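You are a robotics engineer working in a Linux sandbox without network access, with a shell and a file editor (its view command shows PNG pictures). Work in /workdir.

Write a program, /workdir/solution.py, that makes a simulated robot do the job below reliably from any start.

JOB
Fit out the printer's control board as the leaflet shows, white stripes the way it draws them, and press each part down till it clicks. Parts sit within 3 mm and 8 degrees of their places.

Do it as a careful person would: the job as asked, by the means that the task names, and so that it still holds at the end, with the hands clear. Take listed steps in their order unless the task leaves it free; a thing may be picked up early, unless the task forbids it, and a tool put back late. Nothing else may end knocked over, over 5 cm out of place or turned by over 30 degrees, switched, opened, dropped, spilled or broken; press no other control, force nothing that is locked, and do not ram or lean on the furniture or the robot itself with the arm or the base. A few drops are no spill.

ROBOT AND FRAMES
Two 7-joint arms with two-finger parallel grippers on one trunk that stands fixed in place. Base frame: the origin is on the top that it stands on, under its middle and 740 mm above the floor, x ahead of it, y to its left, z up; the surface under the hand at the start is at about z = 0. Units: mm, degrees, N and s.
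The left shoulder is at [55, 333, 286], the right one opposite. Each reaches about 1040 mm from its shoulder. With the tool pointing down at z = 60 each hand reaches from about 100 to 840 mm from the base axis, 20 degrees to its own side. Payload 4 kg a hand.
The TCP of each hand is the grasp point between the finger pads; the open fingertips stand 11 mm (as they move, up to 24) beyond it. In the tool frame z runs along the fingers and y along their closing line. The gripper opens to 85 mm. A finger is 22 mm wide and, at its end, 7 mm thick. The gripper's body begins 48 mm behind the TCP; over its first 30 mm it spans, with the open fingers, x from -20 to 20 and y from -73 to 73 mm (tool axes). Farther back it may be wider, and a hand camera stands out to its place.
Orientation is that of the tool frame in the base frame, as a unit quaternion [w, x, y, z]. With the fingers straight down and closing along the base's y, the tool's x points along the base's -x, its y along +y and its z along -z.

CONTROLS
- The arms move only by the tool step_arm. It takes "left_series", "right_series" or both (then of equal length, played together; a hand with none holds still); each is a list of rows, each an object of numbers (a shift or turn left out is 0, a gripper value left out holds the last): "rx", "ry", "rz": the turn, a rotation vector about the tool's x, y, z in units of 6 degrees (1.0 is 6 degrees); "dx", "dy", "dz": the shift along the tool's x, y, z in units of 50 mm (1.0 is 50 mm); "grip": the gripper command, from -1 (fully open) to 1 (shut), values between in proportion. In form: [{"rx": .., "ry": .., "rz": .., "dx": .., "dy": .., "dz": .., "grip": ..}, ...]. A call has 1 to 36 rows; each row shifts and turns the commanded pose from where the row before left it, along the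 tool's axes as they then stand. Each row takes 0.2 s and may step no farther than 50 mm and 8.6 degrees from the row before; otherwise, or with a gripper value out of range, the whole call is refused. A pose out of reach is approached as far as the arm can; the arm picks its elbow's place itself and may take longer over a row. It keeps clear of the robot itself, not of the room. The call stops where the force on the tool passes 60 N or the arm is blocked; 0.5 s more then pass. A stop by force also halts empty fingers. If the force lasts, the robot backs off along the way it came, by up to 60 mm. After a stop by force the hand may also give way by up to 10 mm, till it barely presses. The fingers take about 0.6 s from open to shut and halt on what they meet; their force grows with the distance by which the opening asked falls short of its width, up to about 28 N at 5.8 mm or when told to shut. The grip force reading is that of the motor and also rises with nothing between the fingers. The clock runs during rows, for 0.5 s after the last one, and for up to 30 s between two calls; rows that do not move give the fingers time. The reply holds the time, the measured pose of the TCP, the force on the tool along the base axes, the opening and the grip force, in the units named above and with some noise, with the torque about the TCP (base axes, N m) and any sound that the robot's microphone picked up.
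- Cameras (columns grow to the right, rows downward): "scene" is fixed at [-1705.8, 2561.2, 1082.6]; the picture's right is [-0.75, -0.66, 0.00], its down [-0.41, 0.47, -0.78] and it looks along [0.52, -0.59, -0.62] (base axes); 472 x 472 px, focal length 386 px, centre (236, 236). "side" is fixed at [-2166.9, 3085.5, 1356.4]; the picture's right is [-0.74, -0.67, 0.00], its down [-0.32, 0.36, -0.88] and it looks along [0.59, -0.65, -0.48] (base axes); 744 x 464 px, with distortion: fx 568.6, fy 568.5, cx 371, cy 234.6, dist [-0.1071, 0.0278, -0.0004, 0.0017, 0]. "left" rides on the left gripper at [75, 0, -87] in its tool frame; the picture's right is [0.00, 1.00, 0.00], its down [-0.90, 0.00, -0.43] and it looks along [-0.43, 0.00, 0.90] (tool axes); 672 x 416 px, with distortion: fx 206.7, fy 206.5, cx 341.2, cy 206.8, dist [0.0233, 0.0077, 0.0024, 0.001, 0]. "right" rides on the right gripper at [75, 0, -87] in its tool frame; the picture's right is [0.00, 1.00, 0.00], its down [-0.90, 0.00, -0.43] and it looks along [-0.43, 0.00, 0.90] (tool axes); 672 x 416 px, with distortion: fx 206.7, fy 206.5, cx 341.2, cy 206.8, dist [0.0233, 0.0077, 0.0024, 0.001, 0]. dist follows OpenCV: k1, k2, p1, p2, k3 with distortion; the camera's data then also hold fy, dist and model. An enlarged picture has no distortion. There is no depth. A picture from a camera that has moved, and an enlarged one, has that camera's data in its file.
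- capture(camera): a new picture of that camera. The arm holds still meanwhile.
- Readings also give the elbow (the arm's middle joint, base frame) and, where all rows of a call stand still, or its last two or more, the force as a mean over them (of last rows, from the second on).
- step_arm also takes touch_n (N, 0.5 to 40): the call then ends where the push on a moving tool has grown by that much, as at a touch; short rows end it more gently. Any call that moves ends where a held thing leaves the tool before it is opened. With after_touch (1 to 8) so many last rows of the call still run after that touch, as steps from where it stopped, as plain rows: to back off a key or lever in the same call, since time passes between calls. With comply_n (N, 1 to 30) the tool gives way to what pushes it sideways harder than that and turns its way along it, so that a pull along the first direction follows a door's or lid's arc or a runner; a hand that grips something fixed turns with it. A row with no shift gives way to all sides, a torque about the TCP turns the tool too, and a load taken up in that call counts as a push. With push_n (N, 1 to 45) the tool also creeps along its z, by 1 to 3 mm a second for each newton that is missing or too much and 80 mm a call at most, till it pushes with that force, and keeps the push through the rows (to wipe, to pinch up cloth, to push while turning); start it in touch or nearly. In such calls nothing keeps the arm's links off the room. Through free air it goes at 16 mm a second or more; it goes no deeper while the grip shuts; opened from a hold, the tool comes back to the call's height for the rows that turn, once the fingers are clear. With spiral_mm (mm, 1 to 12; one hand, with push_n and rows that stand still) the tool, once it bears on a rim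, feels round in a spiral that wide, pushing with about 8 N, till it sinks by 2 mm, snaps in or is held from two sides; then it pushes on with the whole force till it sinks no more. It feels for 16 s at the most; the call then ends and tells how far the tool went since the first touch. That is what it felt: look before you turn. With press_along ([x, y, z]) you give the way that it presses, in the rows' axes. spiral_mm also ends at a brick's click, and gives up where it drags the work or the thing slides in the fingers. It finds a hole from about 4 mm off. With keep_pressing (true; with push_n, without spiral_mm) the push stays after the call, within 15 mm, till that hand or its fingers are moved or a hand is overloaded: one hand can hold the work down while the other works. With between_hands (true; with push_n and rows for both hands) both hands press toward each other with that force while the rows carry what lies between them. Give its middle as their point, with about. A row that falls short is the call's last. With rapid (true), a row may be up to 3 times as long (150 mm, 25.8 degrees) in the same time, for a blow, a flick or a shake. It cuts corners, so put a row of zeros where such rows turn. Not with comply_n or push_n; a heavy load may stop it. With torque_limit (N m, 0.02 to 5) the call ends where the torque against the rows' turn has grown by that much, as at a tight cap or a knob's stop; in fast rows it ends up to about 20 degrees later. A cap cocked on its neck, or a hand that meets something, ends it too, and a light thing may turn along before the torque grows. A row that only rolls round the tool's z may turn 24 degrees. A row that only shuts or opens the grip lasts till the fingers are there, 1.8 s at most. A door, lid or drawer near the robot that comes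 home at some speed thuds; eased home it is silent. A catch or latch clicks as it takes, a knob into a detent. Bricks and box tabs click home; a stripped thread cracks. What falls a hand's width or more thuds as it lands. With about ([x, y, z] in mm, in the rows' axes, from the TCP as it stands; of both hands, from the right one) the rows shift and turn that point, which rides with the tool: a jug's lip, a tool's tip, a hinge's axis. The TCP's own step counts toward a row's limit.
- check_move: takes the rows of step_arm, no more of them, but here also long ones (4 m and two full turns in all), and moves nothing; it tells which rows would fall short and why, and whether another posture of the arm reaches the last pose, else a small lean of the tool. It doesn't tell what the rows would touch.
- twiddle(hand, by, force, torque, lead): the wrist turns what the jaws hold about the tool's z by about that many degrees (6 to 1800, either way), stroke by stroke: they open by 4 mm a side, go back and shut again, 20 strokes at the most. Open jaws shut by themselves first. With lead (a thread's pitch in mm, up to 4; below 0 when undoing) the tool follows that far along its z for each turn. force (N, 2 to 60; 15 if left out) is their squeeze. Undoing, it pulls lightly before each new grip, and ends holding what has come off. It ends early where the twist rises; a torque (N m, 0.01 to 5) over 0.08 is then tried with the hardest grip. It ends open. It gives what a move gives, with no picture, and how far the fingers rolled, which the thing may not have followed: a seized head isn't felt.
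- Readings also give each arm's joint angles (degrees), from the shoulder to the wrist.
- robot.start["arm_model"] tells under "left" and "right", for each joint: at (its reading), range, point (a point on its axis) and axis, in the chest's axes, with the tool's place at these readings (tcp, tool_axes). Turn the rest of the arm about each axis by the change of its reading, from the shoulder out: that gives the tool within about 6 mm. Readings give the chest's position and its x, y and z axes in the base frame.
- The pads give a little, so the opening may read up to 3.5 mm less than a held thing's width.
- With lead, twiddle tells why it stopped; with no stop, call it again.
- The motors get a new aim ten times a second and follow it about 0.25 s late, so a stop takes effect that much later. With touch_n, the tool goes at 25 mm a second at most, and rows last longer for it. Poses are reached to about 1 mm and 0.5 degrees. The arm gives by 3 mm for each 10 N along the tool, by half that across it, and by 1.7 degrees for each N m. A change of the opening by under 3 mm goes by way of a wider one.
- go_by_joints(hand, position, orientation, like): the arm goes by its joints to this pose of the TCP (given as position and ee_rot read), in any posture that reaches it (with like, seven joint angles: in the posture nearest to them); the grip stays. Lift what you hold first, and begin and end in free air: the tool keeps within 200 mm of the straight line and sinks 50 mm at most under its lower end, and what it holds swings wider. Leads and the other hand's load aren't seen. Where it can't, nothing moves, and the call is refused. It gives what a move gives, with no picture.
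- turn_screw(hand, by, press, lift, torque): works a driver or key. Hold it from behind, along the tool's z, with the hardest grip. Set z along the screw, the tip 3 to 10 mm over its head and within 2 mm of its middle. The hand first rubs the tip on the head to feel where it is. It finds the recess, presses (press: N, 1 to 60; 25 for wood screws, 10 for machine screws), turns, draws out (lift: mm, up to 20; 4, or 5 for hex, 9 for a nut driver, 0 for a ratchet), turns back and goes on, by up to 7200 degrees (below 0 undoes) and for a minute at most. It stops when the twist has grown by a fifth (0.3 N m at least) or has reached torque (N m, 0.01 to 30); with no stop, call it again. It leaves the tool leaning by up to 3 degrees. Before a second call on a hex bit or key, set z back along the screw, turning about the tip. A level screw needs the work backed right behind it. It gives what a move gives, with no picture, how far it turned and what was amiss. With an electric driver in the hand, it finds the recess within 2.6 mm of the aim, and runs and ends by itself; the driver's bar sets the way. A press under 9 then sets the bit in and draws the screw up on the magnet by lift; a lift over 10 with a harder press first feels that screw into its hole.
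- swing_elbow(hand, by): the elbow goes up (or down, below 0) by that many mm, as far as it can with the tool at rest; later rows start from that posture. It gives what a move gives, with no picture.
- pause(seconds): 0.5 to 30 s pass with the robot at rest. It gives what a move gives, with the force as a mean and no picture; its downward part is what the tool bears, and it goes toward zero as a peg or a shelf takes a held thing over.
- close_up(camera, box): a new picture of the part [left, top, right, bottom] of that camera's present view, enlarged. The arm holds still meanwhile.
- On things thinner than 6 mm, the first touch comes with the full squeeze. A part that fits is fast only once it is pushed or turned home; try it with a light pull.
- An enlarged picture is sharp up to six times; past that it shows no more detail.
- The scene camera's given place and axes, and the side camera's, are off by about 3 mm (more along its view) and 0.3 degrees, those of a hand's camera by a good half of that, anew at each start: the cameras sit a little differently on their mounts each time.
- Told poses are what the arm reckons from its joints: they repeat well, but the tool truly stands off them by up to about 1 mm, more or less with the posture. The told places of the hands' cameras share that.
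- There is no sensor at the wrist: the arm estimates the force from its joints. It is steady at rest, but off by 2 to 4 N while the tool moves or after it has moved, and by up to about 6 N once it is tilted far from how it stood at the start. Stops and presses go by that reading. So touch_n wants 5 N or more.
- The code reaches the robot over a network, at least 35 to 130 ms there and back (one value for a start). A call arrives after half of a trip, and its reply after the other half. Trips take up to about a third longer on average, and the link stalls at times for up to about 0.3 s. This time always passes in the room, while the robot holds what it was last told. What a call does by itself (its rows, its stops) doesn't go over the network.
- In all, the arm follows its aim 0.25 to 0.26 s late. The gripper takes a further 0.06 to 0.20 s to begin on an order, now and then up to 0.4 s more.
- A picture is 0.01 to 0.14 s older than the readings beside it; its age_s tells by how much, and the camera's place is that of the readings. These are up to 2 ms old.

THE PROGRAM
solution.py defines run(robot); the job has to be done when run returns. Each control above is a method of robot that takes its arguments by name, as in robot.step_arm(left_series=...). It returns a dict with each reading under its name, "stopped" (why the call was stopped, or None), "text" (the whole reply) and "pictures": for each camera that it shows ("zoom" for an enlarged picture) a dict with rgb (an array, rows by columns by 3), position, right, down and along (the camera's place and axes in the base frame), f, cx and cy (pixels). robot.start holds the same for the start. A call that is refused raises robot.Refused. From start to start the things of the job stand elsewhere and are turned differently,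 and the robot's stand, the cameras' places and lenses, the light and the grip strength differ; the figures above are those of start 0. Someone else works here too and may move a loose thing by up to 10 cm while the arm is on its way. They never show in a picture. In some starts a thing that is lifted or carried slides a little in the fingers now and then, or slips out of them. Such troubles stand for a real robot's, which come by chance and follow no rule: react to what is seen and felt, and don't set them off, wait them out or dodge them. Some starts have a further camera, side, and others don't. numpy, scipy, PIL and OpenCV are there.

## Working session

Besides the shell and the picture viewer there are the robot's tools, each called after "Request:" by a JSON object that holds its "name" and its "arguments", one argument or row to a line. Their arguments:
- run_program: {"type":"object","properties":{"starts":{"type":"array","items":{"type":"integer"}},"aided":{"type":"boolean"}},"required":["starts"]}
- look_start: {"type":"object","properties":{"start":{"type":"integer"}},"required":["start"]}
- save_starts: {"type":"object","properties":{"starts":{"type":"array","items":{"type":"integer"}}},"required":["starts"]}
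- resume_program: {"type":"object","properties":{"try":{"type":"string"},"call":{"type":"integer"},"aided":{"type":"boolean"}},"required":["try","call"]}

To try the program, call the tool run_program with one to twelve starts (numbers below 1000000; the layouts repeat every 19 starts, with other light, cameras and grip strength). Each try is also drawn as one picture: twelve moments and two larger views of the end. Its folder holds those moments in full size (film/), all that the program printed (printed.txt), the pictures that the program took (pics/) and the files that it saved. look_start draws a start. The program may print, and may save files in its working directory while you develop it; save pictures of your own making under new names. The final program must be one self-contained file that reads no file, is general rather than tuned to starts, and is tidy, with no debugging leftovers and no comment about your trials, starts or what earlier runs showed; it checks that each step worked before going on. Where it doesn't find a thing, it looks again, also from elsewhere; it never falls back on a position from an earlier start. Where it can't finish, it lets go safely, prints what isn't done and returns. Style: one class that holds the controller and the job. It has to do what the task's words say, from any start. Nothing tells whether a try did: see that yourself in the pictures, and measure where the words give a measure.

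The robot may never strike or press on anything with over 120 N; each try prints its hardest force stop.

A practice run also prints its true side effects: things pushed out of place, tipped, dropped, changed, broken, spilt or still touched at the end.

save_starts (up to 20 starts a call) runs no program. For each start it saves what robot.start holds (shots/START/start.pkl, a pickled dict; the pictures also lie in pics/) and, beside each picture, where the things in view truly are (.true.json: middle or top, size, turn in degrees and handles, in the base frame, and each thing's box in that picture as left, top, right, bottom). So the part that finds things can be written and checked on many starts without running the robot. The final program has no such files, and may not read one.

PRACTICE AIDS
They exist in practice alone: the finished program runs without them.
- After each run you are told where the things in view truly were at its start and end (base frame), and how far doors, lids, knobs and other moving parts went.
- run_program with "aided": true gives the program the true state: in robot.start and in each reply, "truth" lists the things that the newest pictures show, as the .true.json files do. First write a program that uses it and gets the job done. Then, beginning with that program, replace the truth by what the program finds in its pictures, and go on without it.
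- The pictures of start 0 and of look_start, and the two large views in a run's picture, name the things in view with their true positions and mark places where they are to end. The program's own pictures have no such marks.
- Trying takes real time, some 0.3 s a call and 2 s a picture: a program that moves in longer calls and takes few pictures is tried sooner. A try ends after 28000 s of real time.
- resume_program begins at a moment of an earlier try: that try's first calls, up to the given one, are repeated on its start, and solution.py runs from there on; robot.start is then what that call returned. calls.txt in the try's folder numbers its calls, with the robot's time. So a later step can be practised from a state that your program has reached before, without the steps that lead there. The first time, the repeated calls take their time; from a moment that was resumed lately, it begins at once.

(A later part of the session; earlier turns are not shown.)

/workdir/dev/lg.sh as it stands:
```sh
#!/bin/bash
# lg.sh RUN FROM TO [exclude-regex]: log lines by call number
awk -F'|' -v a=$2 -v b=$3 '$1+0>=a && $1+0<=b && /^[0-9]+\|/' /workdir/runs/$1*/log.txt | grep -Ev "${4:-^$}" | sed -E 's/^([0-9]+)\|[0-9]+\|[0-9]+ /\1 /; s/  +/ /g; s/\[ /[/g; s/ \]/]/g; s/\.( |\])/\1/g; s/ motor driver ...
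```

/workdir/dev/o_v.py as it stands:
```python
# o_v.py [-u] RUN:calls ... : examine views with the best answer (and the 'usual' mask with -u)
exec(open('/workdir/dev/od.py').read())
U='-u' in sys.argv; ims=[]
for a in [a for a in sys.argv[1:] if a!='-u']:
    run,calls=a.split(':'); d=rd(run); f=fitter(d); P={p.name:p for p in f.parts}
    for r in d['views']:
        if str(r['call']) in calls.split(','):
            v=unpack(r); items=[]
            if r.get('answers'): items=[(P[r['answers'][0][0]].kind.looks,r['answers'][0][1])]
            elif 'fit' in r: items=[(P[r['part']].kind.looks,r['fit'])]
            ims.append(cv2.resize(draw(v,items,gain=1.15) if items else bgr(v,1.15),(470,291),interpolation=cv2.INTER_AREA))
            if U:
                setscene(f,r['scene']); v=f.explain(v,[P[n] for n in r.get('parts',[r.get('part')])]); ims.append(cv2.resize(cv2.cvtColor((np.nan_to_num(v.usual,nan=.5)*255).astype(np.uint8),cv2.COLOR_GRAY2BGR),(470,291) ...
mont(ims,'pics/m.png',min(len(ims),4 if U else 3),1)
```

Request:
{"name": "run_program", "arguments": {
  "starts": [116,117,121,124,125,128,132,119]
}}

```text
start 116: the program ran to its end; ended at 2079 s after 1058 calls; force stops 0; side effects: none; picture: runs/026_start116/film.png
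truly, at the start (base frame, mm): control board middle [364.0, 113.0, 21.0], turned -91.0 degrees; purple motor driver middle [231.0, 193.0, 7.0], turned -109.0 degrees; green motor driver middle [608.0, 453.0, 7.0], turned -36.0 degrees; red motor driver middle [561.0, 439.0, 7.0], turned 47.0 degrees; orange motor driver middle [244.0, 321.0, 14.0], turned 176.0 degrees; processor module middle [86.0, -48.0, 7.0], turned 145.0 degrees; bed relay middle [214.0, 62.0, 12.0], turned 38.0 degrees; blue fuse middle [255.0, 8.0, 3.0], turned 164.0 degrees; green terminal plug middle [87.0, -112.0, 12.0], turned -125.0 degrees; grey terminal plug middle [178.0, 141.0, 12.0], turned -1.0 degrees; green heat sink middle [305.0, 504.0, 7.0], turned 142.0 degrees; red heat sink middle [285.0, 253.0, 7.0], turned -139.0 degrees; fan bridge middle [438.0, 460.0, 24.0], turned -90.0 degrees; board leaflet middle [532.0, 111.0, 133.0], turned -91.0 degrees; right module tray middle [268.0, -100.0, 7.0], turned -90.0 degrees; left module tray middle [271.0, 388.0, 7.0], turned -95.0 degrees
truly, at the end (base frame, mm): control board middle [364.0, 113.0, 21.0], turned -91.0 degrees; purple motor driver middle [394.0, 161.0, 32.0], turned -90.0 degrees; green motor driver middle [394.0, 129.0, 32.0], turned -91.0 degrees; red motor driver middle [394.0, 97.0, 32.0], turned -91.0 degrees; orange motor driver middle [393.0, 65.0, 32.0], turned -90.0 degrees; processor module middle [337.0, 113.0, 32.0], turned -90.0 degrees; bed relay middle [337.0, 78.0, 37.0], turned -91.0 degrees; blue fuse middle [338.0, 147.0, 34.0], turned 89.0 degrees; red fuse middle [338.0, 175.0, 34.0], turned -90.0 degrees; green terminal plug middle [321.0, 44.0, 37.0], turned -91.0 degrees; grey terminal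 plug middle [354.0, 43.0, 37.0], turned -91.0 degrees; green heat sink middle [392.0, 129.0, 44.0], turned -1.0 degrees; red heat sink middle [392.0, 97.0, 44.0], turned 179.0 degrees; fan bridge middle [394.0, 113.0, 46.0], turned -91.0 degrees; blue lead middle [263.0, -590.0, 3.0]; yellow lead middle [287.0, -530.0, 3.0]
not fitted []

start 117: the program ran to its end; ended at 3546 s after 1992 calls; force stops 0; side effects: none; picture: runs/026_start117/film.png
truly, at the start (base frame, mm): control board middle [189.0, -31.0, 21.0], turned 93.0 degrees; purple motor driver middle [327.0, 59.0, 7.0], turned -173.0 degrees; green motor driver middle [388.0, 205.0, 11.0], turned 123.0 degrees; red motor driver middle [253.0, 302.0, 11.0], turned -143.0 degrees; orange motor driver middle [429.0, -52.0, 7.0], turned -150.0 degrees; processor module middle [359.0, -177.0, 15.0], turned 175.0 degrees; bed relay middle [306.0, -371.0, 12.0], turned -15.0 degrees; blue fuse middle [160.0, -200.0, 3.0], turned 45.0 degrees; red fuse middle [211.0, -181.0, 9.0], turned 177.0 degrees; green terminal plug middle [393.0, -305.0, 16.0], turned -41.0 degrees; grey terminal plug middle [211.0, -290.0, 12.0], turned 131.0 degrees; purple heat sink middle [331.0, 361.0, 7.0], turned 122.0 degrees; green heat sink middle [418.0, 67.0, 7.0], turned -71.0 degrees; red heat sink middle [399.0, 297.0, 11.0], turned -174.0 degrees; orange heat sink middle [267.0, 430.0, 7.0], turned -151.0 degrees; fan bridge middle [314.0, 118.0, 24.0], turned -4.0 degrees
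truly, at the end (base frame, mm): control board middle [189.0, -31.0, 21.0], turned 93.0 degrees; purple motor driver middle [81.0, -108.0, 13.0], turned 119.0 degrees; green motor driver middle [160.0, -48.0, 32.0], turned 93.0 degrees; red motor driver middle [158.0, -16.0, 32.0], turned 93.0 degrees; orange motor driver middle [156.0, 16.0, 32.0], turned 93.0 degrees; processor module middle [216.0, -29.0, 33.0], turned 93.0 degrees; bed relay middle [214.0, 7.0, 37.0], turned -87.0 degrees; blue fuse middle [218.0, -63.0, 34.0], turned -87.0 degrees; red fuse middle [219.0, -91.0, 34.0], turned -87.0 degrees; green terminal plug middle [227.0, 42.0, 37.0], turned 93.0 degrees; grey terminal plug middle [194.0, 40.0, 37.0], turned 93.0 degrees; purple heat sink middle [305.0, -76.0, 7.0], turned 60.0 degrees; green heat sink middle [162.0, -48.0, 44.0], turned -87.0 degrees; red heat sink middle [160.0, -16.0, 44.0], turned 93.0 degrees; orange heat sink middle [158.0, 16.0, 44.0], turned 93.0 degrees; fan bridge middle [159.0, -32.0, 46.0], turned 93.0 degrees
not fitted ['purple motor driver', 'purple heat sink']

start 121: the program ran to its end; ended at 2321 s after 1149 calls; force stops 0; side effects: none; picture: runs/026_start121/film.png
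truly, at the start (base frame, mm): control board middle [454.0, -63.0, 21.0], turned -90.0 degrees; purple motor driver middle [316.0, 84.0, 7.0], turned 164.0 degrees; green motor driver middle [446.0, 212.0, 11.0], turned -128.0 degrees; red motor driver middle [230.0, 41.0, 7.0], turned 139.0 degrees; processor module middle [408.0, -240.0, 13.0], turned -24.0 degrees; bed relay middle [233.0, -94.0, 12.0], turned 54.0 degrees; blue fuse middle [396.0, -334.0, 11.0], turned -155.0 degrees; red fuse middle [311.0, -107.0, 3.0], turned -75.0 degrees; purple heat sink middle [295.0, -27.0, 7.0], turned 13.0 degrees; green heat sink middle [275.0, -63.0, 7.0], turned -63.0 degrees; red heat sink middle [407.0, 72.0, 7.0], turned -45.0 degrees; orange heat sink middle [272.0, 44.0, 7.0], turned 16.0 degrees; fan bridge middle [574.0, 290.0, 24.0], turned 116.0 degrees; board leaflet middle [622.0, -62.0, 133.0], turned -90.0 degrees; left module tray middle [357.0, 224.0, 7.0], turned -79.0 degrees; right module tray middle [364.0, -328.0, 7.0], turned -98.0 degrees
truly, at the end (base frame, mm): control board middle [454.0, -63.0, 21.0], turned -90.0 degrees; purple motor driver middle [483.0, -15.0, 32.0], turned -89.0 degrees; green motor driver middle [484.0, -47.0, 32.0], turned -90.0 degrees; red motor driver middle [484.0, -79.0, 32.0], turned -90.0 degrees; orange motor driver middle [484.0, -111.0, 32.0], turned -90.0 degrees; processor module middle [427.0, -63.0, 32.0], turned -90.0 degrees; bed relay middle [427.0, -99.0, 37.0], turned 90.0 degrees; blue fuse middle [427.0, -29.0, 34.0], turned 91.0 degrees; red fuse middle [427.0, -1.0, 34.0], turned 90.0 degrees; green terminal plug middle [413.0, -133.0, 37.0], turned -90.0 degrees; grey terminal plug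 middle [446.0, -133.0, 37.0], turned -90.0 degrees; purple heat sink middle [481.0, -15.0, 44.0], turned 0.0 degrees; green heat sink middle [522.0, -86.0, 21.0], turned -90.0 degrees; red heat sink middle [482.0, -79.0, 44.0], turned 90.0 degrees; orange heat sink middle [482.0, -111.0, 44.0], turned 91.0 degrees; fan bridge middle [484.0, -63.0, 46.0], turned 91.0 degrees
not fitted ['green heat sink']

start 124: the program ran to its end; ended at 2721 s after 1442 calls; force stops 0; side effects: none; picture: runs/026_start124/film.png
truly, at the start (base frame, mm): control board middle [323.0, 188.0, 21.0], turned -176.0 degrees; green motor driver middle [306.0, 315.0, 7.0], turned -1.0 degrees; red motor driver middle [411.0, 553.0, 11.0], turned -95.0 degrees; orange motor driver middle [156.0, 418.0, 7.0], turned 79.0 degrees; processor module middle [471.0, 197.0, 7.0], turned 0.0 degrees; bed relay middle [421.0, 51.0, 16.0], turned 40.0 degrees; red fuse middle [182.0, 268.0, 3.0], turned 24.0 degrees; green terminal plug middle [212.0, 76.0, 12.0], turned 35.0 degrees; grey terminal plug middle [341.0, -163.0, 12.0], turned 36.0 degrees; purple heat sink middle [375.0, 641.0, 7.0], turned 112.0 degrees; green heat sink middle [441.0, 462.0, 11.0], turned 46.0 degrees; red heat sink middle [560.0, 519.0, 7.0], turned -4.0 degrees; orange heat sink middle [357.0, 358.0, 7.0], turned -31.0 degrees; fan bridge middle [616.0, 634.0, 24.0], turned 134.0 degrees; right module tray middle [386.0, -16.0, 7.0], turned -91.0 degrees; left module tray middle [368.0, 500.0, 7.0], turned -90.0 degrees
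truly, at the end (base frame, mm): control board middle [322.0, 188.0, 21.0], turned -176.0 degrees; green motor driver middle [341.0, 159.0, 32.0], turned -175.0 degrees; red motor driver middle [309.0, 157.0, 32.0], turned -176.0 degrees; processor module middle [320.0, 215.0, 32.0], turned -176.0 degrees; bed relay middle [284.0, 213.0, 37.0], turned -176.0 degrees; blue fuse middle [354.0, 218.0, 34.0], turned 5.0 degrees; green terminal plug middle [249.0, 225.0, 36.0], turned -176.0 degrees; grey terminal plug middle [252.0, 192.0, 37.0], turned -176.0 degrees; purple heat sink middle [372.0, 164.0, 44.0], turned 95.0 degrees; green heat sink middle [318.0, 186.0, 29.0], turned 91.0 degrees; red heat sink middle [309.0, 159.0, 44.0], turned -86.0 degrees; orange heat sink middle [277.0, 157.0, 44.0], turned -176.0 degrees; fan bridge middle [325.0, 158.0, 46.0], turned -176.0 degrees
not fitted ['green heat sink']

start 125: the program ran to its end; ended at 1975 s after 1068 calls; force stops 0; side effects: none; picture: runs/026_start125/film.png
truly, at the start (base frame, mm): control board middle [458.0, 150.0, 21.0], turned -90.0 degrees; purple motor driver middle [238.0, 76.0, 7.0], turned 112.0 degrees; green motor driver middle [174.0, 390.0, 7.0], turned -98.0 degrees; red motor driver middle [205.0, 187.0, 7.0], turned 27.0 degrees; orange motor driver middle [305.0, 284.0, 7.0], turned 31.0 degrees; processor module middle [327.0, -229.0, 7.0], turned -59.0 degrees; bed relay middle [307.0, 156.0, 12.0], turned 43.0 degrees; blue fuse middle [268.0, -22.0, 13.0], turned -111.0 degrees; red fuse middle [351.0, 190.0, 3.0], turned 49.0 degrees; grey terminal plug middle [352.0, 17.0, 12.0], turned -135.0 degrees; purple heat sink middle [688.0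, 467.0, 7.0], turned -111.0 degrees; green heat sink middle [448.0, 351.0, 11.0], turned -167.0 degrees; red heat sink middle [340.0, 57.0, 7.0], turned 114.0 degrees; orange heat sink middle [349.0, 239.0, 7.0], turned 149.0 degrees; fan bridge middle [602.0, 413.0, 24.0], turned 3.0 degrees; left module tray middle [360.0, 418.0, 7.0], turned -91.0 degrees
truly, at the end (base frame, mm): control board middle [458.0, 150.0, 21.0], turned -90.0 degrees; purple motor driver middle [488.0, 198.0, 32.0], turned -90.0 degrees; green motor driver middle [488.0, 166.0, 32.0], turned -90.0 degrees; red motor driver middle [488.0, 134.0, 32.0], turned -90.0 degrees; orange motor driver middle [488.0, 102.0, 32.0], turned -90.0 degrees; processor module middle [431.0, 150.0, 32.0], turned -90.0 degrees; bed relay middle [431.0, 114.0, 37.0], turned 90.0 degrees; blue fuse middle [432.0, 184.0, 34.0], turned 90.0 degrees; red fuse middle [432.0, 212.0, 34.0], turned 90.0 degrees; green terminal plug middle [416.0, 80.0, 37.0], turned -90.0 degrees; grey terminal plug middle [449.0, 80.0, 37.0], turned -90.0 degrees; purple heat sink middle [486.0, 198.0, 44.0], turned 0.0 degrees; green heat sink middle [486.0, 166.0, 44.0], turned 0.0 degrees; red heat sink middle [486.0, 134.0, 44.0], turned 90.0 degrees; orange heat sink middle [486.0, 102.0, 44.0], turned -90.0 degrees; fan bridge middle [488.0, 150.0, 46.0], turned -90.0 degrees
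not fitted []

start 128: the program ran to its end; ended at 3134 s after 1708 calls; force stops 0; side effects: none; picture: runs/026_start128/film.png
truly, at the start (base frame, mm): control board middle [458.0, 50.0, 21.0], turned -90.0 degrees; green motor driver middle [432.0, 502.0, 7.0], turned -1.0 degrees; orange motor driver middle [333.0, 25.0, 7.0], turned 142.0 degrees; blue fuse middle [392.0, -87.0, 3.0], turned 28.0 degrees; red fuse middle [314.0, -282.0, 12.0], turned 90.0 degrees; green terminal plug middle [416.0, -317.0, 12.0], turned 18.0 degrees; grey terminal plug middle [344.0, -208.0, 16.0], turned 148.0 degrees; purple heat sink middle [435.0, 209.0, 7.0], turned 72.0 degrees; red heat sink middle [442.0, 280.0, 11.0], turned -66.0 degrees; orange heat sink middle [371.0, 380.0, 11.0], turned -153.0 degrees; fan bridge middle [532.0, 401.0, 24.0], turned -115.0 degrees; right module tray middle [368.0, -200.0, 7.0], turned -90.0 degrees; black plug middle [435.0, -380.0, 8.0], turned 0.0 degrees; left module tray middle [339.0, 316.0, 7.0], turned -90.0 degrees; board leaflet middle [626.0, 50.0, 133.0], turned -90.0 degrees; yellow plug middle [387.0, -378.0, 8.0], turned 0.0 degrees
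truly, at the end (base frame, mm): control board middle [459.0, 48.0, 21.0], turned -90.0 degrees; green motor driver middle [490.0, 64.0, 32.0], turned -91.0 degrees; orange motor driver middle [489.0, 0.0, 32.0], turned -90.0 degrees; processor module middle [433.0, 49.0, 32.0], turned -90.0 degrees; bed relay middle [432.0, 13.0, 37.0], turned -90.0 degrees; blue fuse middle [433.0, 83.0, 34.0], turned -91.0 degrees; red fuse middle [314.0, -282.0, 12.0], turned 90.0 degrees; green terminal plug middle [417.0, -21.0, 37.0], turned -90.0 degrees; grey terminal plug middle [450.0, -22.0, 37.0], turned -93.0 degrees; purple heat sink middle [327.0, 108.0, 7.0], turned -75.0 degrees; red heat sink middle [487.0, 32.0, 44.0], turned 179.0 degrees; orange heat sink middle [487.0, 0.0, 44.0], turned 179.0 degrees; fan bridge middle [489.0, 48.0, 46.0], turned -90.0 degrees
not fitted ['purple motor driver', 'purple heat sink', 'red fuse']

start 132: the program ran to its end; ended at 1514 s after 832 calls; force stops 0; side effects: none; picture: runs/026_start132/film.png
truly, at the start (base frame, mm): control board middle [458.0, 150.0, 21.0], turned -90.0 degrees; purple motor driver middle [282.0, 248.0, 7.0], turned 147.0 degrees; green motor driver middle [351.0, 268.0, 7.0], turned 173.0 degrees; red motor driver middle [490.0, 352.0, 7.0], turned 24.0 degrees; orange motor driver middle [166.0, 259.0, 7.0], turned 162.0 degrees; processor module middle [386.0, -156.0, 11.0], turned -88.0 degrees; bed relay middle [420.0, 18.0, 12.0], turned 78.0 degrees; blue fuse middle [314.0, 129.0, 3.0], turned -127.0 degrees; red fuse middle [357.0, 27.0, 3.0], turned 11.0 degrees; green terminal plug middle [296.0, 74.0, 12.0], turned -25.0 degrees; grey terminal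 plug middle [448.0, -117.0, 16.0], turned 27.0 degrees; purple heat sink middle [518.0, 403.0, 7.0], turned -116.0 degrees; green heat sink middle [287.0, 209.0, 7.0], turned 180.0 degrees; red heat sink middle [339.0, 188.0, 7.0], turned 126.0 degrees; orange heat sink middle [195.0, 155.0, 7.0], turned 10.0 degrees; fan bridge middle [608.0, 578.0, 24.0], turned 21.0 degrees
truly, at the end (base frame, mm): control board middle [457.0, 149.0, 21.0], turned -90.0 degrees; purple motor driver middle [487.0, 197.0, 32.0], turned -90.0 degrees; green motor driver middle [487.0, 165.0, 32.0], turned -90.0 degrees; red motor driver middle [487.0, 133.0, 32.0], turned -90.0 degrees; processor module middle [431.0, 149.0, 32.0], turned -90.0 degrees; bed relay middle [431.0, 113.0, 37.0], turned 90.0 degrees; blue fuse middle [431.0, 183.0, 34.0], turned 87.0 degrees; red fuse middle [431.0, 211.0, 34.0], turned 90.0 degrees; green terminal plug middle [416.0, 79.0, 37.0], turned -90.0 degrees; grey terminal plug middle [449.0, 79.0, 37.0], turned -89.0 degrees; purple heat sink middle [485.0, 197.0, 44.0], turned 90.0 degrees; green heat sink middle [485.0, 165.0, 44.0], turned 0.0 degrees; red heat sink middle [485.0, 133.0, 44.0], turned -90.0 degrees; orange heat sink middle [486.0, 101.0, 44.0], turned -180.0 degrees; fan bridge middle [487.0, 149.0, 46.0], turned -90.0 degrees; blue lead middle [363.0, -590.0, 3.0]
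not fitted []

start 119: the program ran to its end; ended at 1003 s after 593 calls; force stops 0; side effects: none; picture: runs/026_start119/film.png
truly, at the start (base frame, mm): control board middle [458.0, -50.0, 21.0], turned -90.0 degrees; purple motor driver middle [429.0, 375.0, 7.0], turned 68.0 degrees; green motor driver middle [387.0, 150.0, 11.0], turned 81.0 degrees; red motor driver middle [362.0, 328.0, 7.0], turned -115.0 degrees; orange motor driver middle [327.0, 56.0, 7.0], turned 26.0 degrees; processor module middle [423.0, -384.0, 15.0], turned 160.0 degrees; bed relay middle [174.0, -158.0, 12.0], turned 72.0 degrees; blue fuse middle [334.0, -165.0, 3.0], turned -120.0 degrees; green terminal plug middle [438.0, -186.0, 12.0], turned -54.0 degrees; purple heat sink middle [304.0, 96.0, 7.0], turned -155.0 degrees; green heat sink middle [417.0, 194.0, 11.0], turned 155.0 degrees; red heat sink middle [282.0, -89.0, 7.0], turned -106.0 degrees; orange heat sink middle [303.0, -18.0, 7.0], turned 7.0 degrees; fan bridge middle [556.0, 316.0, 24.0], turned -63.0 degrees; board leaflet middle [626.0, -50.0, 133.0], turned -90.0 degrees; left module tray middle [362.0, 208.0, 7.0], turned -92.0 degrees
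truly, at the end (base frame, mm): control board middle [458.0, -51.0, 21.0], turned -90.0 degrees; purple motor driver middle [488.0, -3.0, 32.0], turned -90.0 degrees; green motor driver middle [488.0, -35.0, 32.0], turned -90.0 degrees; red motor driver middle [488.0, -67.0, 32.0], turned -90.0 degrees; orange motor driver middle [488.0, -99.0, 32.0], turned -90.0 degrees; processor module middle [431.0, -51.0, 33.0], turned -90.0 degrees; bed relay middle [431.0, -87.0, 37.0], turned 90.0 degrees; blue fuse middle [431.0, -17.0, 34.0], turned 91.0 degrees; red fuse middle [431.0, 11.0, 34.0], turned 89.0 degrees; green terminal plug middle [416.0, -121.0, 37.0], turned -90.0 degrees; grey terminal plug middle [449.0, -121.0, 36.0], turned -90.0 degrees; purple heat sink middle [486.0, -3.0, 44.0], turned -90.0 degrees; green heat sink middle [486.0, -35.0, 44.0], turned 90.0 degrees; red heat sink middle [486.0, -67.0, 44.0], turned 0.0 degrees; orange heat sink middle [486.0, -99.0, 44.0], turned -90.0 degrees; fan bridge middle [488.0, -51.0, 46.0], turned -90.0 degrees
not fitted []
```

```bash
cd /workdir; cat dev/drops.sh; dev/drops.sh 026
```

```text
#!/bin/bash
# drops.sh RUN : per part, drops / surveys / nudges / look_agains / calls
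for d in /workdir/runs/$1*; do awk -v d=$(basename $d | cut -d_ -f2) -F'|' '
/=====/{split($3,a," "); name=a[3]" "a[4]; c0=$1; td=rd=sv=nu=la=mi=rf=0}
/TESTDROP/{td++} /left the tool/&&/!/{rd++} / survey missing/{sv++} / nudge /{nu++} / look_again /{la++} /press_in False/{mi++} /travel FAILED/{rf++}
/FITTED/{ if(td||rd||sv||nu||la>1||mi||rf>1||$0~/NOT/) printf "%s %s %d-%d%s%s%s%s%s%s%s%s\n",d,name,c0,$1,td?" TEST":"",rd?" slip"rd:"",sv?" survey"sv:"",nu?" nudge"nu:"",la?" look"la:"",mi?" miss"mi:"",rf?" notravel"rf:"",($0~/NOT/)?" FAIL":""}' $d/log.txt; done
start116 purple motor 80-128 TEST
start116 red fuse 434-595 TEST nudge5 look6
start116 grey terminal 648-976 TEST survey3 look1 notravel3
start117 purple motor 159-601 TEST survey1 notravel1 FAIL
start117 purple heat 774-1442 look2 miss24 FAIL
start117 yellow relay 1561-1687 TEST survey1 notravel1
start117 blue fuse 1739-1893 TEST survey1 notravel2
start119 red motor 153-248 TEST look1
start121 purple motor 87-197 slip1 survey1 notravel2
start121 green heat 405-744 TEST survey4 nudge8 look9 notravel6 FAIL
start121 orange heat 769-851 slip1 survey1 notravel2
start121 blue processor 851-935 slip1 survey1 notravel2
start121 grey terminal 1043-1070 notravel2
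start121 pale fan 1094-1147 TEST look1
start124 purple motor 88-162 TEST
start124 orange motor 211-316 survey1 look1 notravel1
start124 purple heat 316-451 TEST survey1 nudge1 look2
start124 green heat 451-785 TEST survey4 notravel4 FAIL
start124 orange heat 812-856 TEST
start124 blue processor 856-1014 TEST miss4
start124 yellow relay 1014-1129 TEST nudge1 look3
start124 red fuse 1129-1182 notravel3
start124 grey terminal 1249-1345 TEST survey1 notravel1
start125 purple motor 81-202 TEST survey1 notravel1
start125 orange motor 274-312 slip1 notravel1
start125 red heat 366-502 TEST survey1 nudge1 look2
start125 red fuse 583-720 TEST survey1 notravel1
start125 grey terminal 776-861 TEST look2
start125 pale fan 885-1066 survey1 nudge1 look12 notravel1
start128 purple motor 85-494 TEST FAIL
start128 orange motor 576-642 TEST
start128 purple heat 642-1311 slip2 survey2 miss23 notravel2 FAIL
start128 blue processor 1385-1473 TEST survey1 notravel1
start128 red fuse 1502-1552 notravel50 FAIL
start132 purple motor 97-222 slip1 survey1 look1 notravel2
start132 green heat 350-469 slip1 survey1 look1 notravel2
start132 grey terminal 669-760 TEST survey1 notravel1
start132 green terminal 760-802 TEST
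```

```bash
cd /workdir; W=175 dev/lg.sh 026_start128 1490 1510 | head -24; echo; W=165 dev/lg.sh 026_start125 885 1066 'slide True|hold True|set_gap|press_in True|snap|board True|seat True True|! step_arm stopped|REFUSED|nothing|340 855|390 795' | head -70
```

```text
1490 board True [-0.1 0.5 -0.1] yaw -0.12 z0.5 s0.79
1491 hold True [0.4 0 0.1] [0 0 0] f0.93 
1493 hold True [0.3 0 0.3] [0.1 0 0] f0.97 
1494 board True [0 0.3 -0.3] yaw -0.01 z0.2 s0.83
1495 slide True z67.5 err[-0.2 -0.2 -0.5] F[1 -1 3] 
1496 slide True z58.5 err[0.5 -0.5 4.4] F[-1 0 11] 
1497 ! step_arm None ['heard: snap']
1497 slide True z54.5 err[0.5 -0.2 5] F[-2 1 13] 
1497 press_in True at [0.5 -0.2 0] []
1498 slide True z58.7 err[0.5 -0.2 0.8] F[0 -1 5] 
1502 seat True True [0.2 -0.4 -0.1] [-0.1 0.1 0.1] f0.94
1502 FITTED yellow relay
1502 ===== red fuse red fuse c[313.1 -282.2 11.7] up[-0.63 0.37 -0.69] yaw92
1502 plan red fuse left w19 lean-135 c9.5 cost 25.6 STAGE red fuse c[208 -12 2.7] up[-1 0 0] yaw90
1503 travel FAILED left [293 -300 75] z[0.33 0.17 -0.93] x[-0.36 0.93 0.04] from [46 44 -2 81 12 66 36]
1503 plan red fuse left w19 lean-135 c9.5 cost 28.1 STAGE red fuse c[208 -12 2.7] up[-1 0 0] yaw90
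1504 travel FAILED left [293 -300 75] z[0.33 0.17 -0.93] x[-0.36 0.93 0.04] from [46 44 -2 81 12 66 36]
1504 plan red fuse left w19 lean-135 c9.5 cost 30.6 STAGE red fuse c[208 -12 2.7] up[-1 0 0] yaw90
1505 travel FAILED left [293 -300 75] z[0.33 0.17 -0.93] x[-0.36 0.93 0.04] from [46 44 -2 81 12 66 36]
1505 plan red fuse left w19 lean-135 c9.5 cost 33.1 STAGE red fuse c[208 -12 2.7] up[-1 0 0] yaw90
1506 travel FAILED left [293 -300 75] z[0.33 0.17 -0.93] x[-0.36 0.93 0.04] from [46 44 -2 81 12 66 36]
1506 plan red fuse left w19 lean-135 c9.5 cost 35.6 STAGE red fuse c[208 -12 2.7] up[-1 0 0] yaw90
1507 travel FAILED left [293 -300 75] z[0.33 0.17 -0.93] x[-0.36 0.93 0.04] from [46 44 -2 81 12 66 36]
1507 plan red fuse left w19 lean-135 c9.5 cost 38.1 STAGE red fuse c[208 -12 2.7] up[-1 0 0] yaw90

885 FITTED greenP
885 ===== pale fan bridge pale fan bridge c[602.3 414.1 23.3] up[0 0 1] yaw3
885 plan pale fan bridge left w14 lean60 c10.0 cost 20.1 STAGE pale fan bridge c[576 532 23.5] up[0 0 1] yaw30
889 sight d[-1.1 0.5 0.8] [0.3 0.3 -0.2] f0.61 c0.93
891 sight d[0.9 -0.1 -0.4] [-0.3 -0.3 -0.5] f0.29 c0.78
894 identify left [601 414 24] pale fan bridge c[602.2 407.3 23.7] up[0 0 1] yaw-173 m 0.88 s 0.81 | other None | alt 0.60
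894 look_again pale fan bridge True
894 plan pale fan bridge left w14 lean60 c10.0 cost 20.2 STAGE pale fan bridge c[576 532 23.5] up[0 0 1] yaw-150
897 sight d[0.3 0.5 -0.4] [0 0.2 -0.3] f0.55 c0.95
899 sight d[0.3 0 0.3] [0 -0.1 0] f0.24 c0.78
902 identify left [603 408 23] pale fan bridge c[604 400.8 23.5] up[0 0 1] yaw11 m 0.85 s 0.76 | other None | alt 0.65
902 look_again pale fan bridge True
902 plan pale fan bridge left w14 lean60 c10.0 cost 20.0 STAGE pale fan bridge c[576 532 23.5] up[0 0 1] yaw30
905 sight d[0.1 0 0] [0 0.1 -0.2] f0.58 c0.93
907 sight d[0.4 1 1.4] [0 -0.1 -0.4] f0.26 c0.72
910 identify left [604 401 24] pale fan bridge c[604.4 394.3 23.7] up[0 0 1] yaw-173 m 0.87 s 0.77 | other None | alt 0.59
910 look_again pale fan bridge True
910 plan pale fan bridge left w14 lean60 c10.0 cost 20.3 STAGE pale fan bridge c[576 532 23.5] up[0 0 1] yaw-150
913 sight d[0.2 0.6 -0.3] [0 0.1 -0.3] f0.53 c0.94
915 sight d[0.4 -0.1 1.2] [-0.1 -0.1 1.2] f0.22 c0.77
918 identify left [605 395 23] pale fan bridge c[605.5 388.2 23.5] up[0 0 1] yaw-171 m 0.86 s 0.76 | other None | alt 0.61
918 look_again pale fan bridge True
918 plan pale fan bridge left w14 lean60 c10.0 cost 20.4 STAGE pale fan bridge c[576 532 23.5] up[0 0 1] yaw-150
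921 sight d[-0.1 0.6 -0.3] [0 0.1 -0.2] f0.47 c0.96
923 sight d[0.7 -0.7 0.2] [0 -0.1 -0.1] f0.23 c0.80
926 identify left [606 389 23] pale fan bridge c[607.1 382.4 23.5] up[0 0 1] yaw11 m 0.85 s 0.76 | other None | alt 0.65
926 look_again pale fan bridge True
926 plan pale fan bridge left w14 lean60 c10.0 cost 20.4 STAGE pale fan bridge c[576 532 23.5] up[0 0 1] yaw30
929 sight d[-0.7 0.7 0.6] [0.3 0.3 -0.3] f0.55 c0.95
930 slide False z39.5 err[0.2 4.1 7.4] F[-2 -1 -2] stopped in row 3 (left hand): the force on the tool changed by as much as was asked; the commanded pose now lies o
933 identify left [607 383 24] pale fan bridge c[608.6 375.9 23.5] up[0 0 1] yaw11 m 0.86 s 0.76 | other None | alt 0.61
933 look_again pale fan bridge True
933 plan pale fan bridge None
935 identify left [609 376 23] pale fan bridge c[608.9 375.8 23.5] up[0 0 1] yaw-169 m 0.85 s 0.76 | other None | alt 0.63
935 look_again pale fan bridge True
935 plan pale fan bridge None
935 pushers heading 180 length 30 best 5.8
938 bring_tips left n6 at [642.9 415.2 45.3] z[0 -0.5 -0.87] y[0 0.87 -0.5] gap 60 (15s)
944 nudge pale fan bridge (27s)
947 identify left [579 376 24] pale fan bridge c[579.2 375 23.6] up[0 0 1] yaw11 m 0.94 s 0.90 | other None | alt 0.72
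947 look_again pale fan bridge True
947 plan pale fan bridge left w14 lean60 c10.0 cost 22.6 STAGE pale fan bridge c[576 532 23.5] up[0 0 1] yaw30
951 sight d[0.3 -1 0] [0 0.1 -0.2] f0.60 c0.93
953 sight d[0.3 -0.3 0] [0 -0.1 0.2] f0.26 c0.74
956 identify left [580 374 24] pale fan bridge c[580.1 367.3 23.6] up[0 0 1] yaw6 m 0.86 s 0.78 | other None | alt 0.60
956 look_again pale fan bridge True
956 plan pale fan bridge left w14 lean60 c10.0 cost 22.6 STAGE pale fan bridge c[576 532 23.5] up[0 0 1] yaw30
959 sight d[0.4 0 0] [0 0.1 -0.2] f0.56 c0.92
961 sight d[-0.4 -1.3 -0.1] [0 -0.1 -0.1] f0.20 c0.80
964 look_again pale fan bridge False
964 travel FAILED left [340 855 430] z[0 0 -1] x[0 -1 0] from [-56 43 -1 90 -45 78 137]
1007 survey missing [] (79s)
1007 plan pale fan bridge left w14 lean60 c10.0 cost 23.3 STAGE pale fan bridge c[576 484 23.5] up[0 0 1] yaw0
1013 sight d[-0.8 -1.4 0.1] [0 0 -0.1] f0.60 c0.90
1015 sight d[-0.1 -0.2 0] [-0.1 0 -0.9] f0.16 c0.64
1018 identify left [580 363 24] pale fan bridge c[579.4 354.5 23.7] up[0 0 1] yaw-2 m 0.82 s 0.71 | other None | alt 0.57
1018 look_again pale fan bridge True
1018 plan pale fan bridge left w14 lean60 c10.1 cost 23.3 STAGE pale fan bridge c[576 484 23.5] up[0 0 1] yaw0
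1021 sight d[-0.2 1.4 0.7] [0.5 0.4 -0.3] f0.56 c0.92
1023 sight d[1.3 -2.3 0.2] [-0.5 -0.4 1.6] f0.46 c0.88
1028 hold False [0 0 0] [0 0 0] f0.23 pale fan bridge
1034 slide False z7.8 err[0.8 0.3 15.9] F[0 -1 -4] stopped in row 20 (left hand): the force on the tool changed by as much as was asked; the commanded pose now lies 
1039 sight d[0 -1.2 2] [0 0 3.7] f0.37 c0.84
1041 identify left [288 243 25] pale fan bridge c[291.5 240.2 23.4] up[0 0 1] yaw-177 m 0.89 s 0.84 | other None | alt 0.56
1041 look_again pale fan bridge True
1041 plan pale fan bridge left w44 lean-15 c1.9 cost 2.1 SEAT
1044 sight d[0.1 -0.1 -0.1] [0 -0.1 0] f0.85 c0.95
1046 sight d[-0.1 0.2 0] [0 0 0] f0.91 c0.94
1051 plan pale fan bridge left w44 lean-15 c1.9 cost 2.0 SEAT
1066 FITTED pale fan bridge
```

```bash
cd /workdir; python3 dev/o_v.py 026_start125:889,891,894,951,953,956,1023,1028,1039; sed -n '/^def hand_model/,/^def grasps/p' src/d_arm.py
```

```text
def hand_model(gap, play=0.0):
    """The gripper with its camera and wrist, in the tool frame, as it opens from gap by play."""
    tip, half, more = fingertip(gap), gap / 2 + play / 4, play / 2
    boxes = [box('palm', 40, 88, -100, -48), box('hand', 76, 76, -150, -100), box('hand', 26, 32, -122, -84, x=-44),
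             box('hand', 36, 28, -118, -83, x=80), box('hand', 30, 90, -165, -130, x=53), box('hand', 92, 92, -355, -150)]
    for side in (-1, 1):
        boxes += [box('pad', PAD_WIDTH, 7 + more, tip - PAD_LENGTH, tip, y=side * (half + 3.5)),
                  box('pad', 16, 6.5 + more, tip - PAD_LENGTH, tip - 6, y=side * (half + 10.25)),
                  box('finger', 30, 32 + more, tip - 56, tip - PAD_LENGTH, y=side * (half + 16)),
                  box('finger', 40, 56, tip - 102, tip - 56, y=side * (41 + gap / 12))]
    return model(boxes)


def finger_model(gap):
    """What the hand's own camera sees of it."""
    return model([one for one in hand_model(gap).boxes if one[0] != 'hand'])


def joint_frames(points, axes, angles):
    """For rows of joint angles, the motion of each link from where it is with all joints at zero."""
    angles = np.atleast_2d(angles)
    frames, frame = [], np.eye(4)
    for point, axis, column in zip(points, axes, angles.T):
        step = np.tile(np.eye(4), (len(angles), 1, 1))
        step[:, :3, :3] = Rotation.from_rotvec(np.outer(column, axis), degrees=True).as_matrix()
        step[:, :3, 3] = point - step[:, :3, :3] @ point
        frame = frame @ step
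        frames.append(frame)
    return frames


def read_arm(start, hand):
    """An arm's joints and tool in the base frame, with all joints at zero."""
    told = start['arm_model'][hand]
    chest = pose(start['chest position'], Rotation.from_matrix(np.transpose(start['chest axes'])).as_matrix())
    points, axes = carry(chest, told['point']), unit(told['axis']) @ chest[:3, :3].T
    frames = [frame[0] for frame in joint_frames(points, axes, -np.array(told['at']))]
    tool = chest @ pose(told['tcp'], Rotation.from_matrix(np.transpose(told['tool_axes'])).as_matrix())
    arm = Record(points=np.array([carry(frame, point) for frame, point in zip(frames, points)]),
                 axes=np.array([frame[:3, :3] @ axis for frame, axis in zip(frames, axes)]),
                 tool=frames[-1] @ tool, limits=np.array(told['range'], float))
    arm.shoulder = np.append(arm.points[0, :2], arm.points[1, 2])
    arm.senses = np.sign(arm.axes[range(7), [2, 1, 2, 1, 2, 1, 2]])
    arm.bends = np.linspace(arm.limits[3, 1], arm.limits[3, 0], 144)
    arm.spans = {}
    for swivel in SWIVELS:
        angles = np.zeros((len(arm.bends), 4))
        angles[:, 2], angles[:, 3] = swivel, arm.bends
        arm.spans[swivel] = joint_frames(arm.points, arm.axes, angles)[3][:, :3] @ np.append(arm.points[5], 1) - arm.shoulder
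    return arm


def arm_places(arm, angles):
    """Tool poses, elbows and wrists for rows of joint angles."""
    frames = joint_frames(arm.points, arm.axes, angles)
    return (frames[6] @ arm.tool, frames[2][:, :3] @ np.append(arm.points[3], 1),
            frames[4][:, :3] @ np.append(arm.points[5], 1))


def postures(arm, tools):
    """Elbow-up joint angles that reach each tool pose, and how awkward each is (inf: out of reach)."""
    tools = np.reshape(tools, (-1, 4, 4))
    wrist = tools[:, :3] @ np.append(carry(inverse(arm.tool), arm.points[5]), 1) - arm.shoulder
    reach = np.linalg.norm(wrist, axis=1)
    results = []
    for swivel, spans in arm.spans.items():
        lengths = np.linalg.norm(spans, axis=1)
        x, y, z = (np.interp(reach, lengths, column) for column in spans.T)
        raised = np.arccos(np.clip(wrist[:, 2] / np.hypot(x, z), -1, 1))
        heading = np.arctan2(wrist[:, 1], wrist[:, 0]) - np.arctan2(y, np.hypot(x, z) * np.sin(raised))
        angles = np.zeros((len(tools), 7))
        angles[:, :2] = np.degrees([heading, raised - np.arctan2(x, z)]).T * arm.senses[:2]
        angles[:, 2], angles[:, 3] = swivel, np.interp(reach, lengths, arm.bends)
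        forearm = joint_frames(arm.points, arm.axes, angles[:, :4])[3][:, :3, :3]
        rest = forearm.transpose(0, 2, 1) @ tools[:, :3, :3] @ arm.tool[:3, :3].T
        for sign in (1, -1):
            angles[:, 4:] = arm.senses[4:] * np.degrees([
                np.arctan2(sign * rest[:, 1, 2], sign * rest[:, 0, 2]), sign * np.arccos(np.clip(rest[:, 2, 2], -1, 1)),
                np.arctan2(sign * rest[:, 2, 1], -sign * rest[:, 2, 0])]).T
            results.append(angles.copy())
    angles = np.stack(results, 1)
    spare = np.minimum(angles - arm.limits[:, 0], arm.limits[:, 1] - angles)
    awkward = (np.square(np.maximum(0, 1 - spare / (25, 25, 25, 14, 30, 20, 30))).sum(2) * 4
               + abs(angles[..., 2]) / 60 + np.square(angles[..., 4] / 130) + (angles[..., 5] < 0) * 0.5
               + 4 * np.square(np.maximum(0, 1 - abs(angles[..., 5]) / 30))
               + 4 * np.square(np.maximum(0, 1 - angles[..., 3] / 40)))
    awkward[(spare < 4).any(2) | (angles[..., 3] < 14)] = np.inf
    return angles, awkward


def solids(shape, frames, margins):
    """A model's boxes at each of some poses, as oriented boxes that want a margin round them."""
    frames = np.reshape(frames, (-1, 1, 4, 4))
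    middles = np.column_stack([(shape.low + shape.high) / 2, np.ones(len(shape.low))])
    centres = (frames[..., :3, :] @ middles[..., None])[..., 0]
    count = centres.shape[:2]
    return (centres, np.broadcast_to(frames[..., :3, :3], (*count, 3, 3)),
            np.broadcast_to((shape.high - shape.low) / 2, (*count, 3)), np.broadcast_to(margins, count))


def rods(starts, ends, radius, margin):
    """Oriented boxes round the links from starts to ends."""
    along = unit(ends - starts)
    side = unit(np.cross(along, (0.01, 0.02, 1.0)))
    halves = np.column_stack([np.full((len(along), 2), radius), np.linalg.norm(ends - starts, axis=1) / 2 + radius])
    return (((starts + ends) / 2)[:, None], np.stack([side, np.cross(along, side), along], -1)[:, None],
            halves[:, None], np.full((len(along), 1), margin))


def together(groups):
    return tuple(np.concatenate(arrays, 1) for arrays in zip(*groups))


def clearance(bodies, obstacles, enough=8.0):
    """For each set of bodies, the least room (up to enough) beyond the margins to the obstacles."""
    centres, axes, halves, margins = bodies
    if len(centres) > 256:
        return np.concatenate([clearance([array[first:first + 256] for array in bodies], obstacles, enough)
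                               for first in range(0, len(centres), 256)])
    extent = (abs(axes) @ halves[..., None])[..., 0] + margins[..., None] + enough
    far_centres, far_axes, far_halves, far_margins = (array[0] for array in obstacles)
    far_extent = (abs(far_axes) @ far_halves[..., None])[..., 0] + far_margins[:, None]
    about = np.flatnonzero(((far_centres + far_extent > (centres - extent).min((0, 1), initial=np.inf))
                            & (far_centres - far_extent < (centres + extent).max((0, 1), initial=-np.inf))).all(1))
    near = np.ones((*margins.shape, len(about)), bool)
    for k in range(3):
        near &= abs(centres[..., k, None] - far_centres[about, k]) < extent[..., k, None] + far_extent[about, k]
    row, body, other = np.nonzero(near)
    other, own = about[other], axes[row, body].transpose(0, 2, 1)
    turned, offset = own @ far_axes[other], own @ (far_centres[other] - centres[row, body])[..., None]
    spare, theirs = margins[row, body] + far_margins[other], turned.transpose(0, 2, 1)

    def gaps_along(lines, some):
        lengths = np.linalg.norm(lines, axis=2)
        gaps = (abs(lines @ offset[some]) - abs(lines) @ halves[row[some], body[some], :, None]
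                - abs(lines @ turned[some]) @ far_halves[other[some], :, None])[..., 0]
        return np.where(lengths > 1e-3, gaps / np.maximum(lengths, 1e-3), -np.inf).max(1, initial=-np.inf) - spare[some]

    gaps = gaps_along(np.concatenate([np.broadcast_to(np.eye(3), theirs.shape), theirs], 1), slice(None))
    close = gaps < enough
    gaps[close] = np.maximum(gaps[close], gaps_along(np.concatenate([np.cross(axis, theirs[close]) for axis in np.eye(3)], 1), close))
    result = np.full(len(centres), enough)
    np.minimum.at(result, row, gaps)
    return result


def pinches(body, axis):
    """The ways to pinch a box along one of its axes: a tool pose in its frame, and a cost for a poor hold."""
    order = [axis, *np.delete(range(3), axis)]
    (width, length, height), (across, lengthwise, upright) = body.size[order], np.eye(3)[order]
    along, up = (line.ravel() for line in np.meshgrid(*(np.arange(0.25, size, 0.5) - size / 2 for size in (length, height))))
    for sign, lean in itertools.product((1, -1), range(-180, 180, 15)):
        axes = np.column_stack([np.cross(sign * across, -upright), sign * across, -upright]) @ turn(Y, lean)
        face = (np.outer(along, lengthwise) + np.outer(up, upright)) @ axes
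        for side, depth in itertools.product(np.arange(-9, 9.1, 0.75 if axis == 1 and length < 6 else 3),
                                             np.arange(-6, min(12, face[:, 2].max() + 2), 0.7)):
            pinched = (abs(face[:, 0] - side) < PAD_WIDTH / 2) & (face[:, 2] < depth)
            area = pinched.sum() / 4
            if area > 14 and depth - face[pinched, 2].min() > 2.6:
                yield (pose(body.middle + axes @ (side, 0, depth - fingertip(width)), axes),
                       150 / area + abs(along[pinched].mean()) / 3 + abs(side) / 30 + 0.3 * axis)


def grasps(kind):
```

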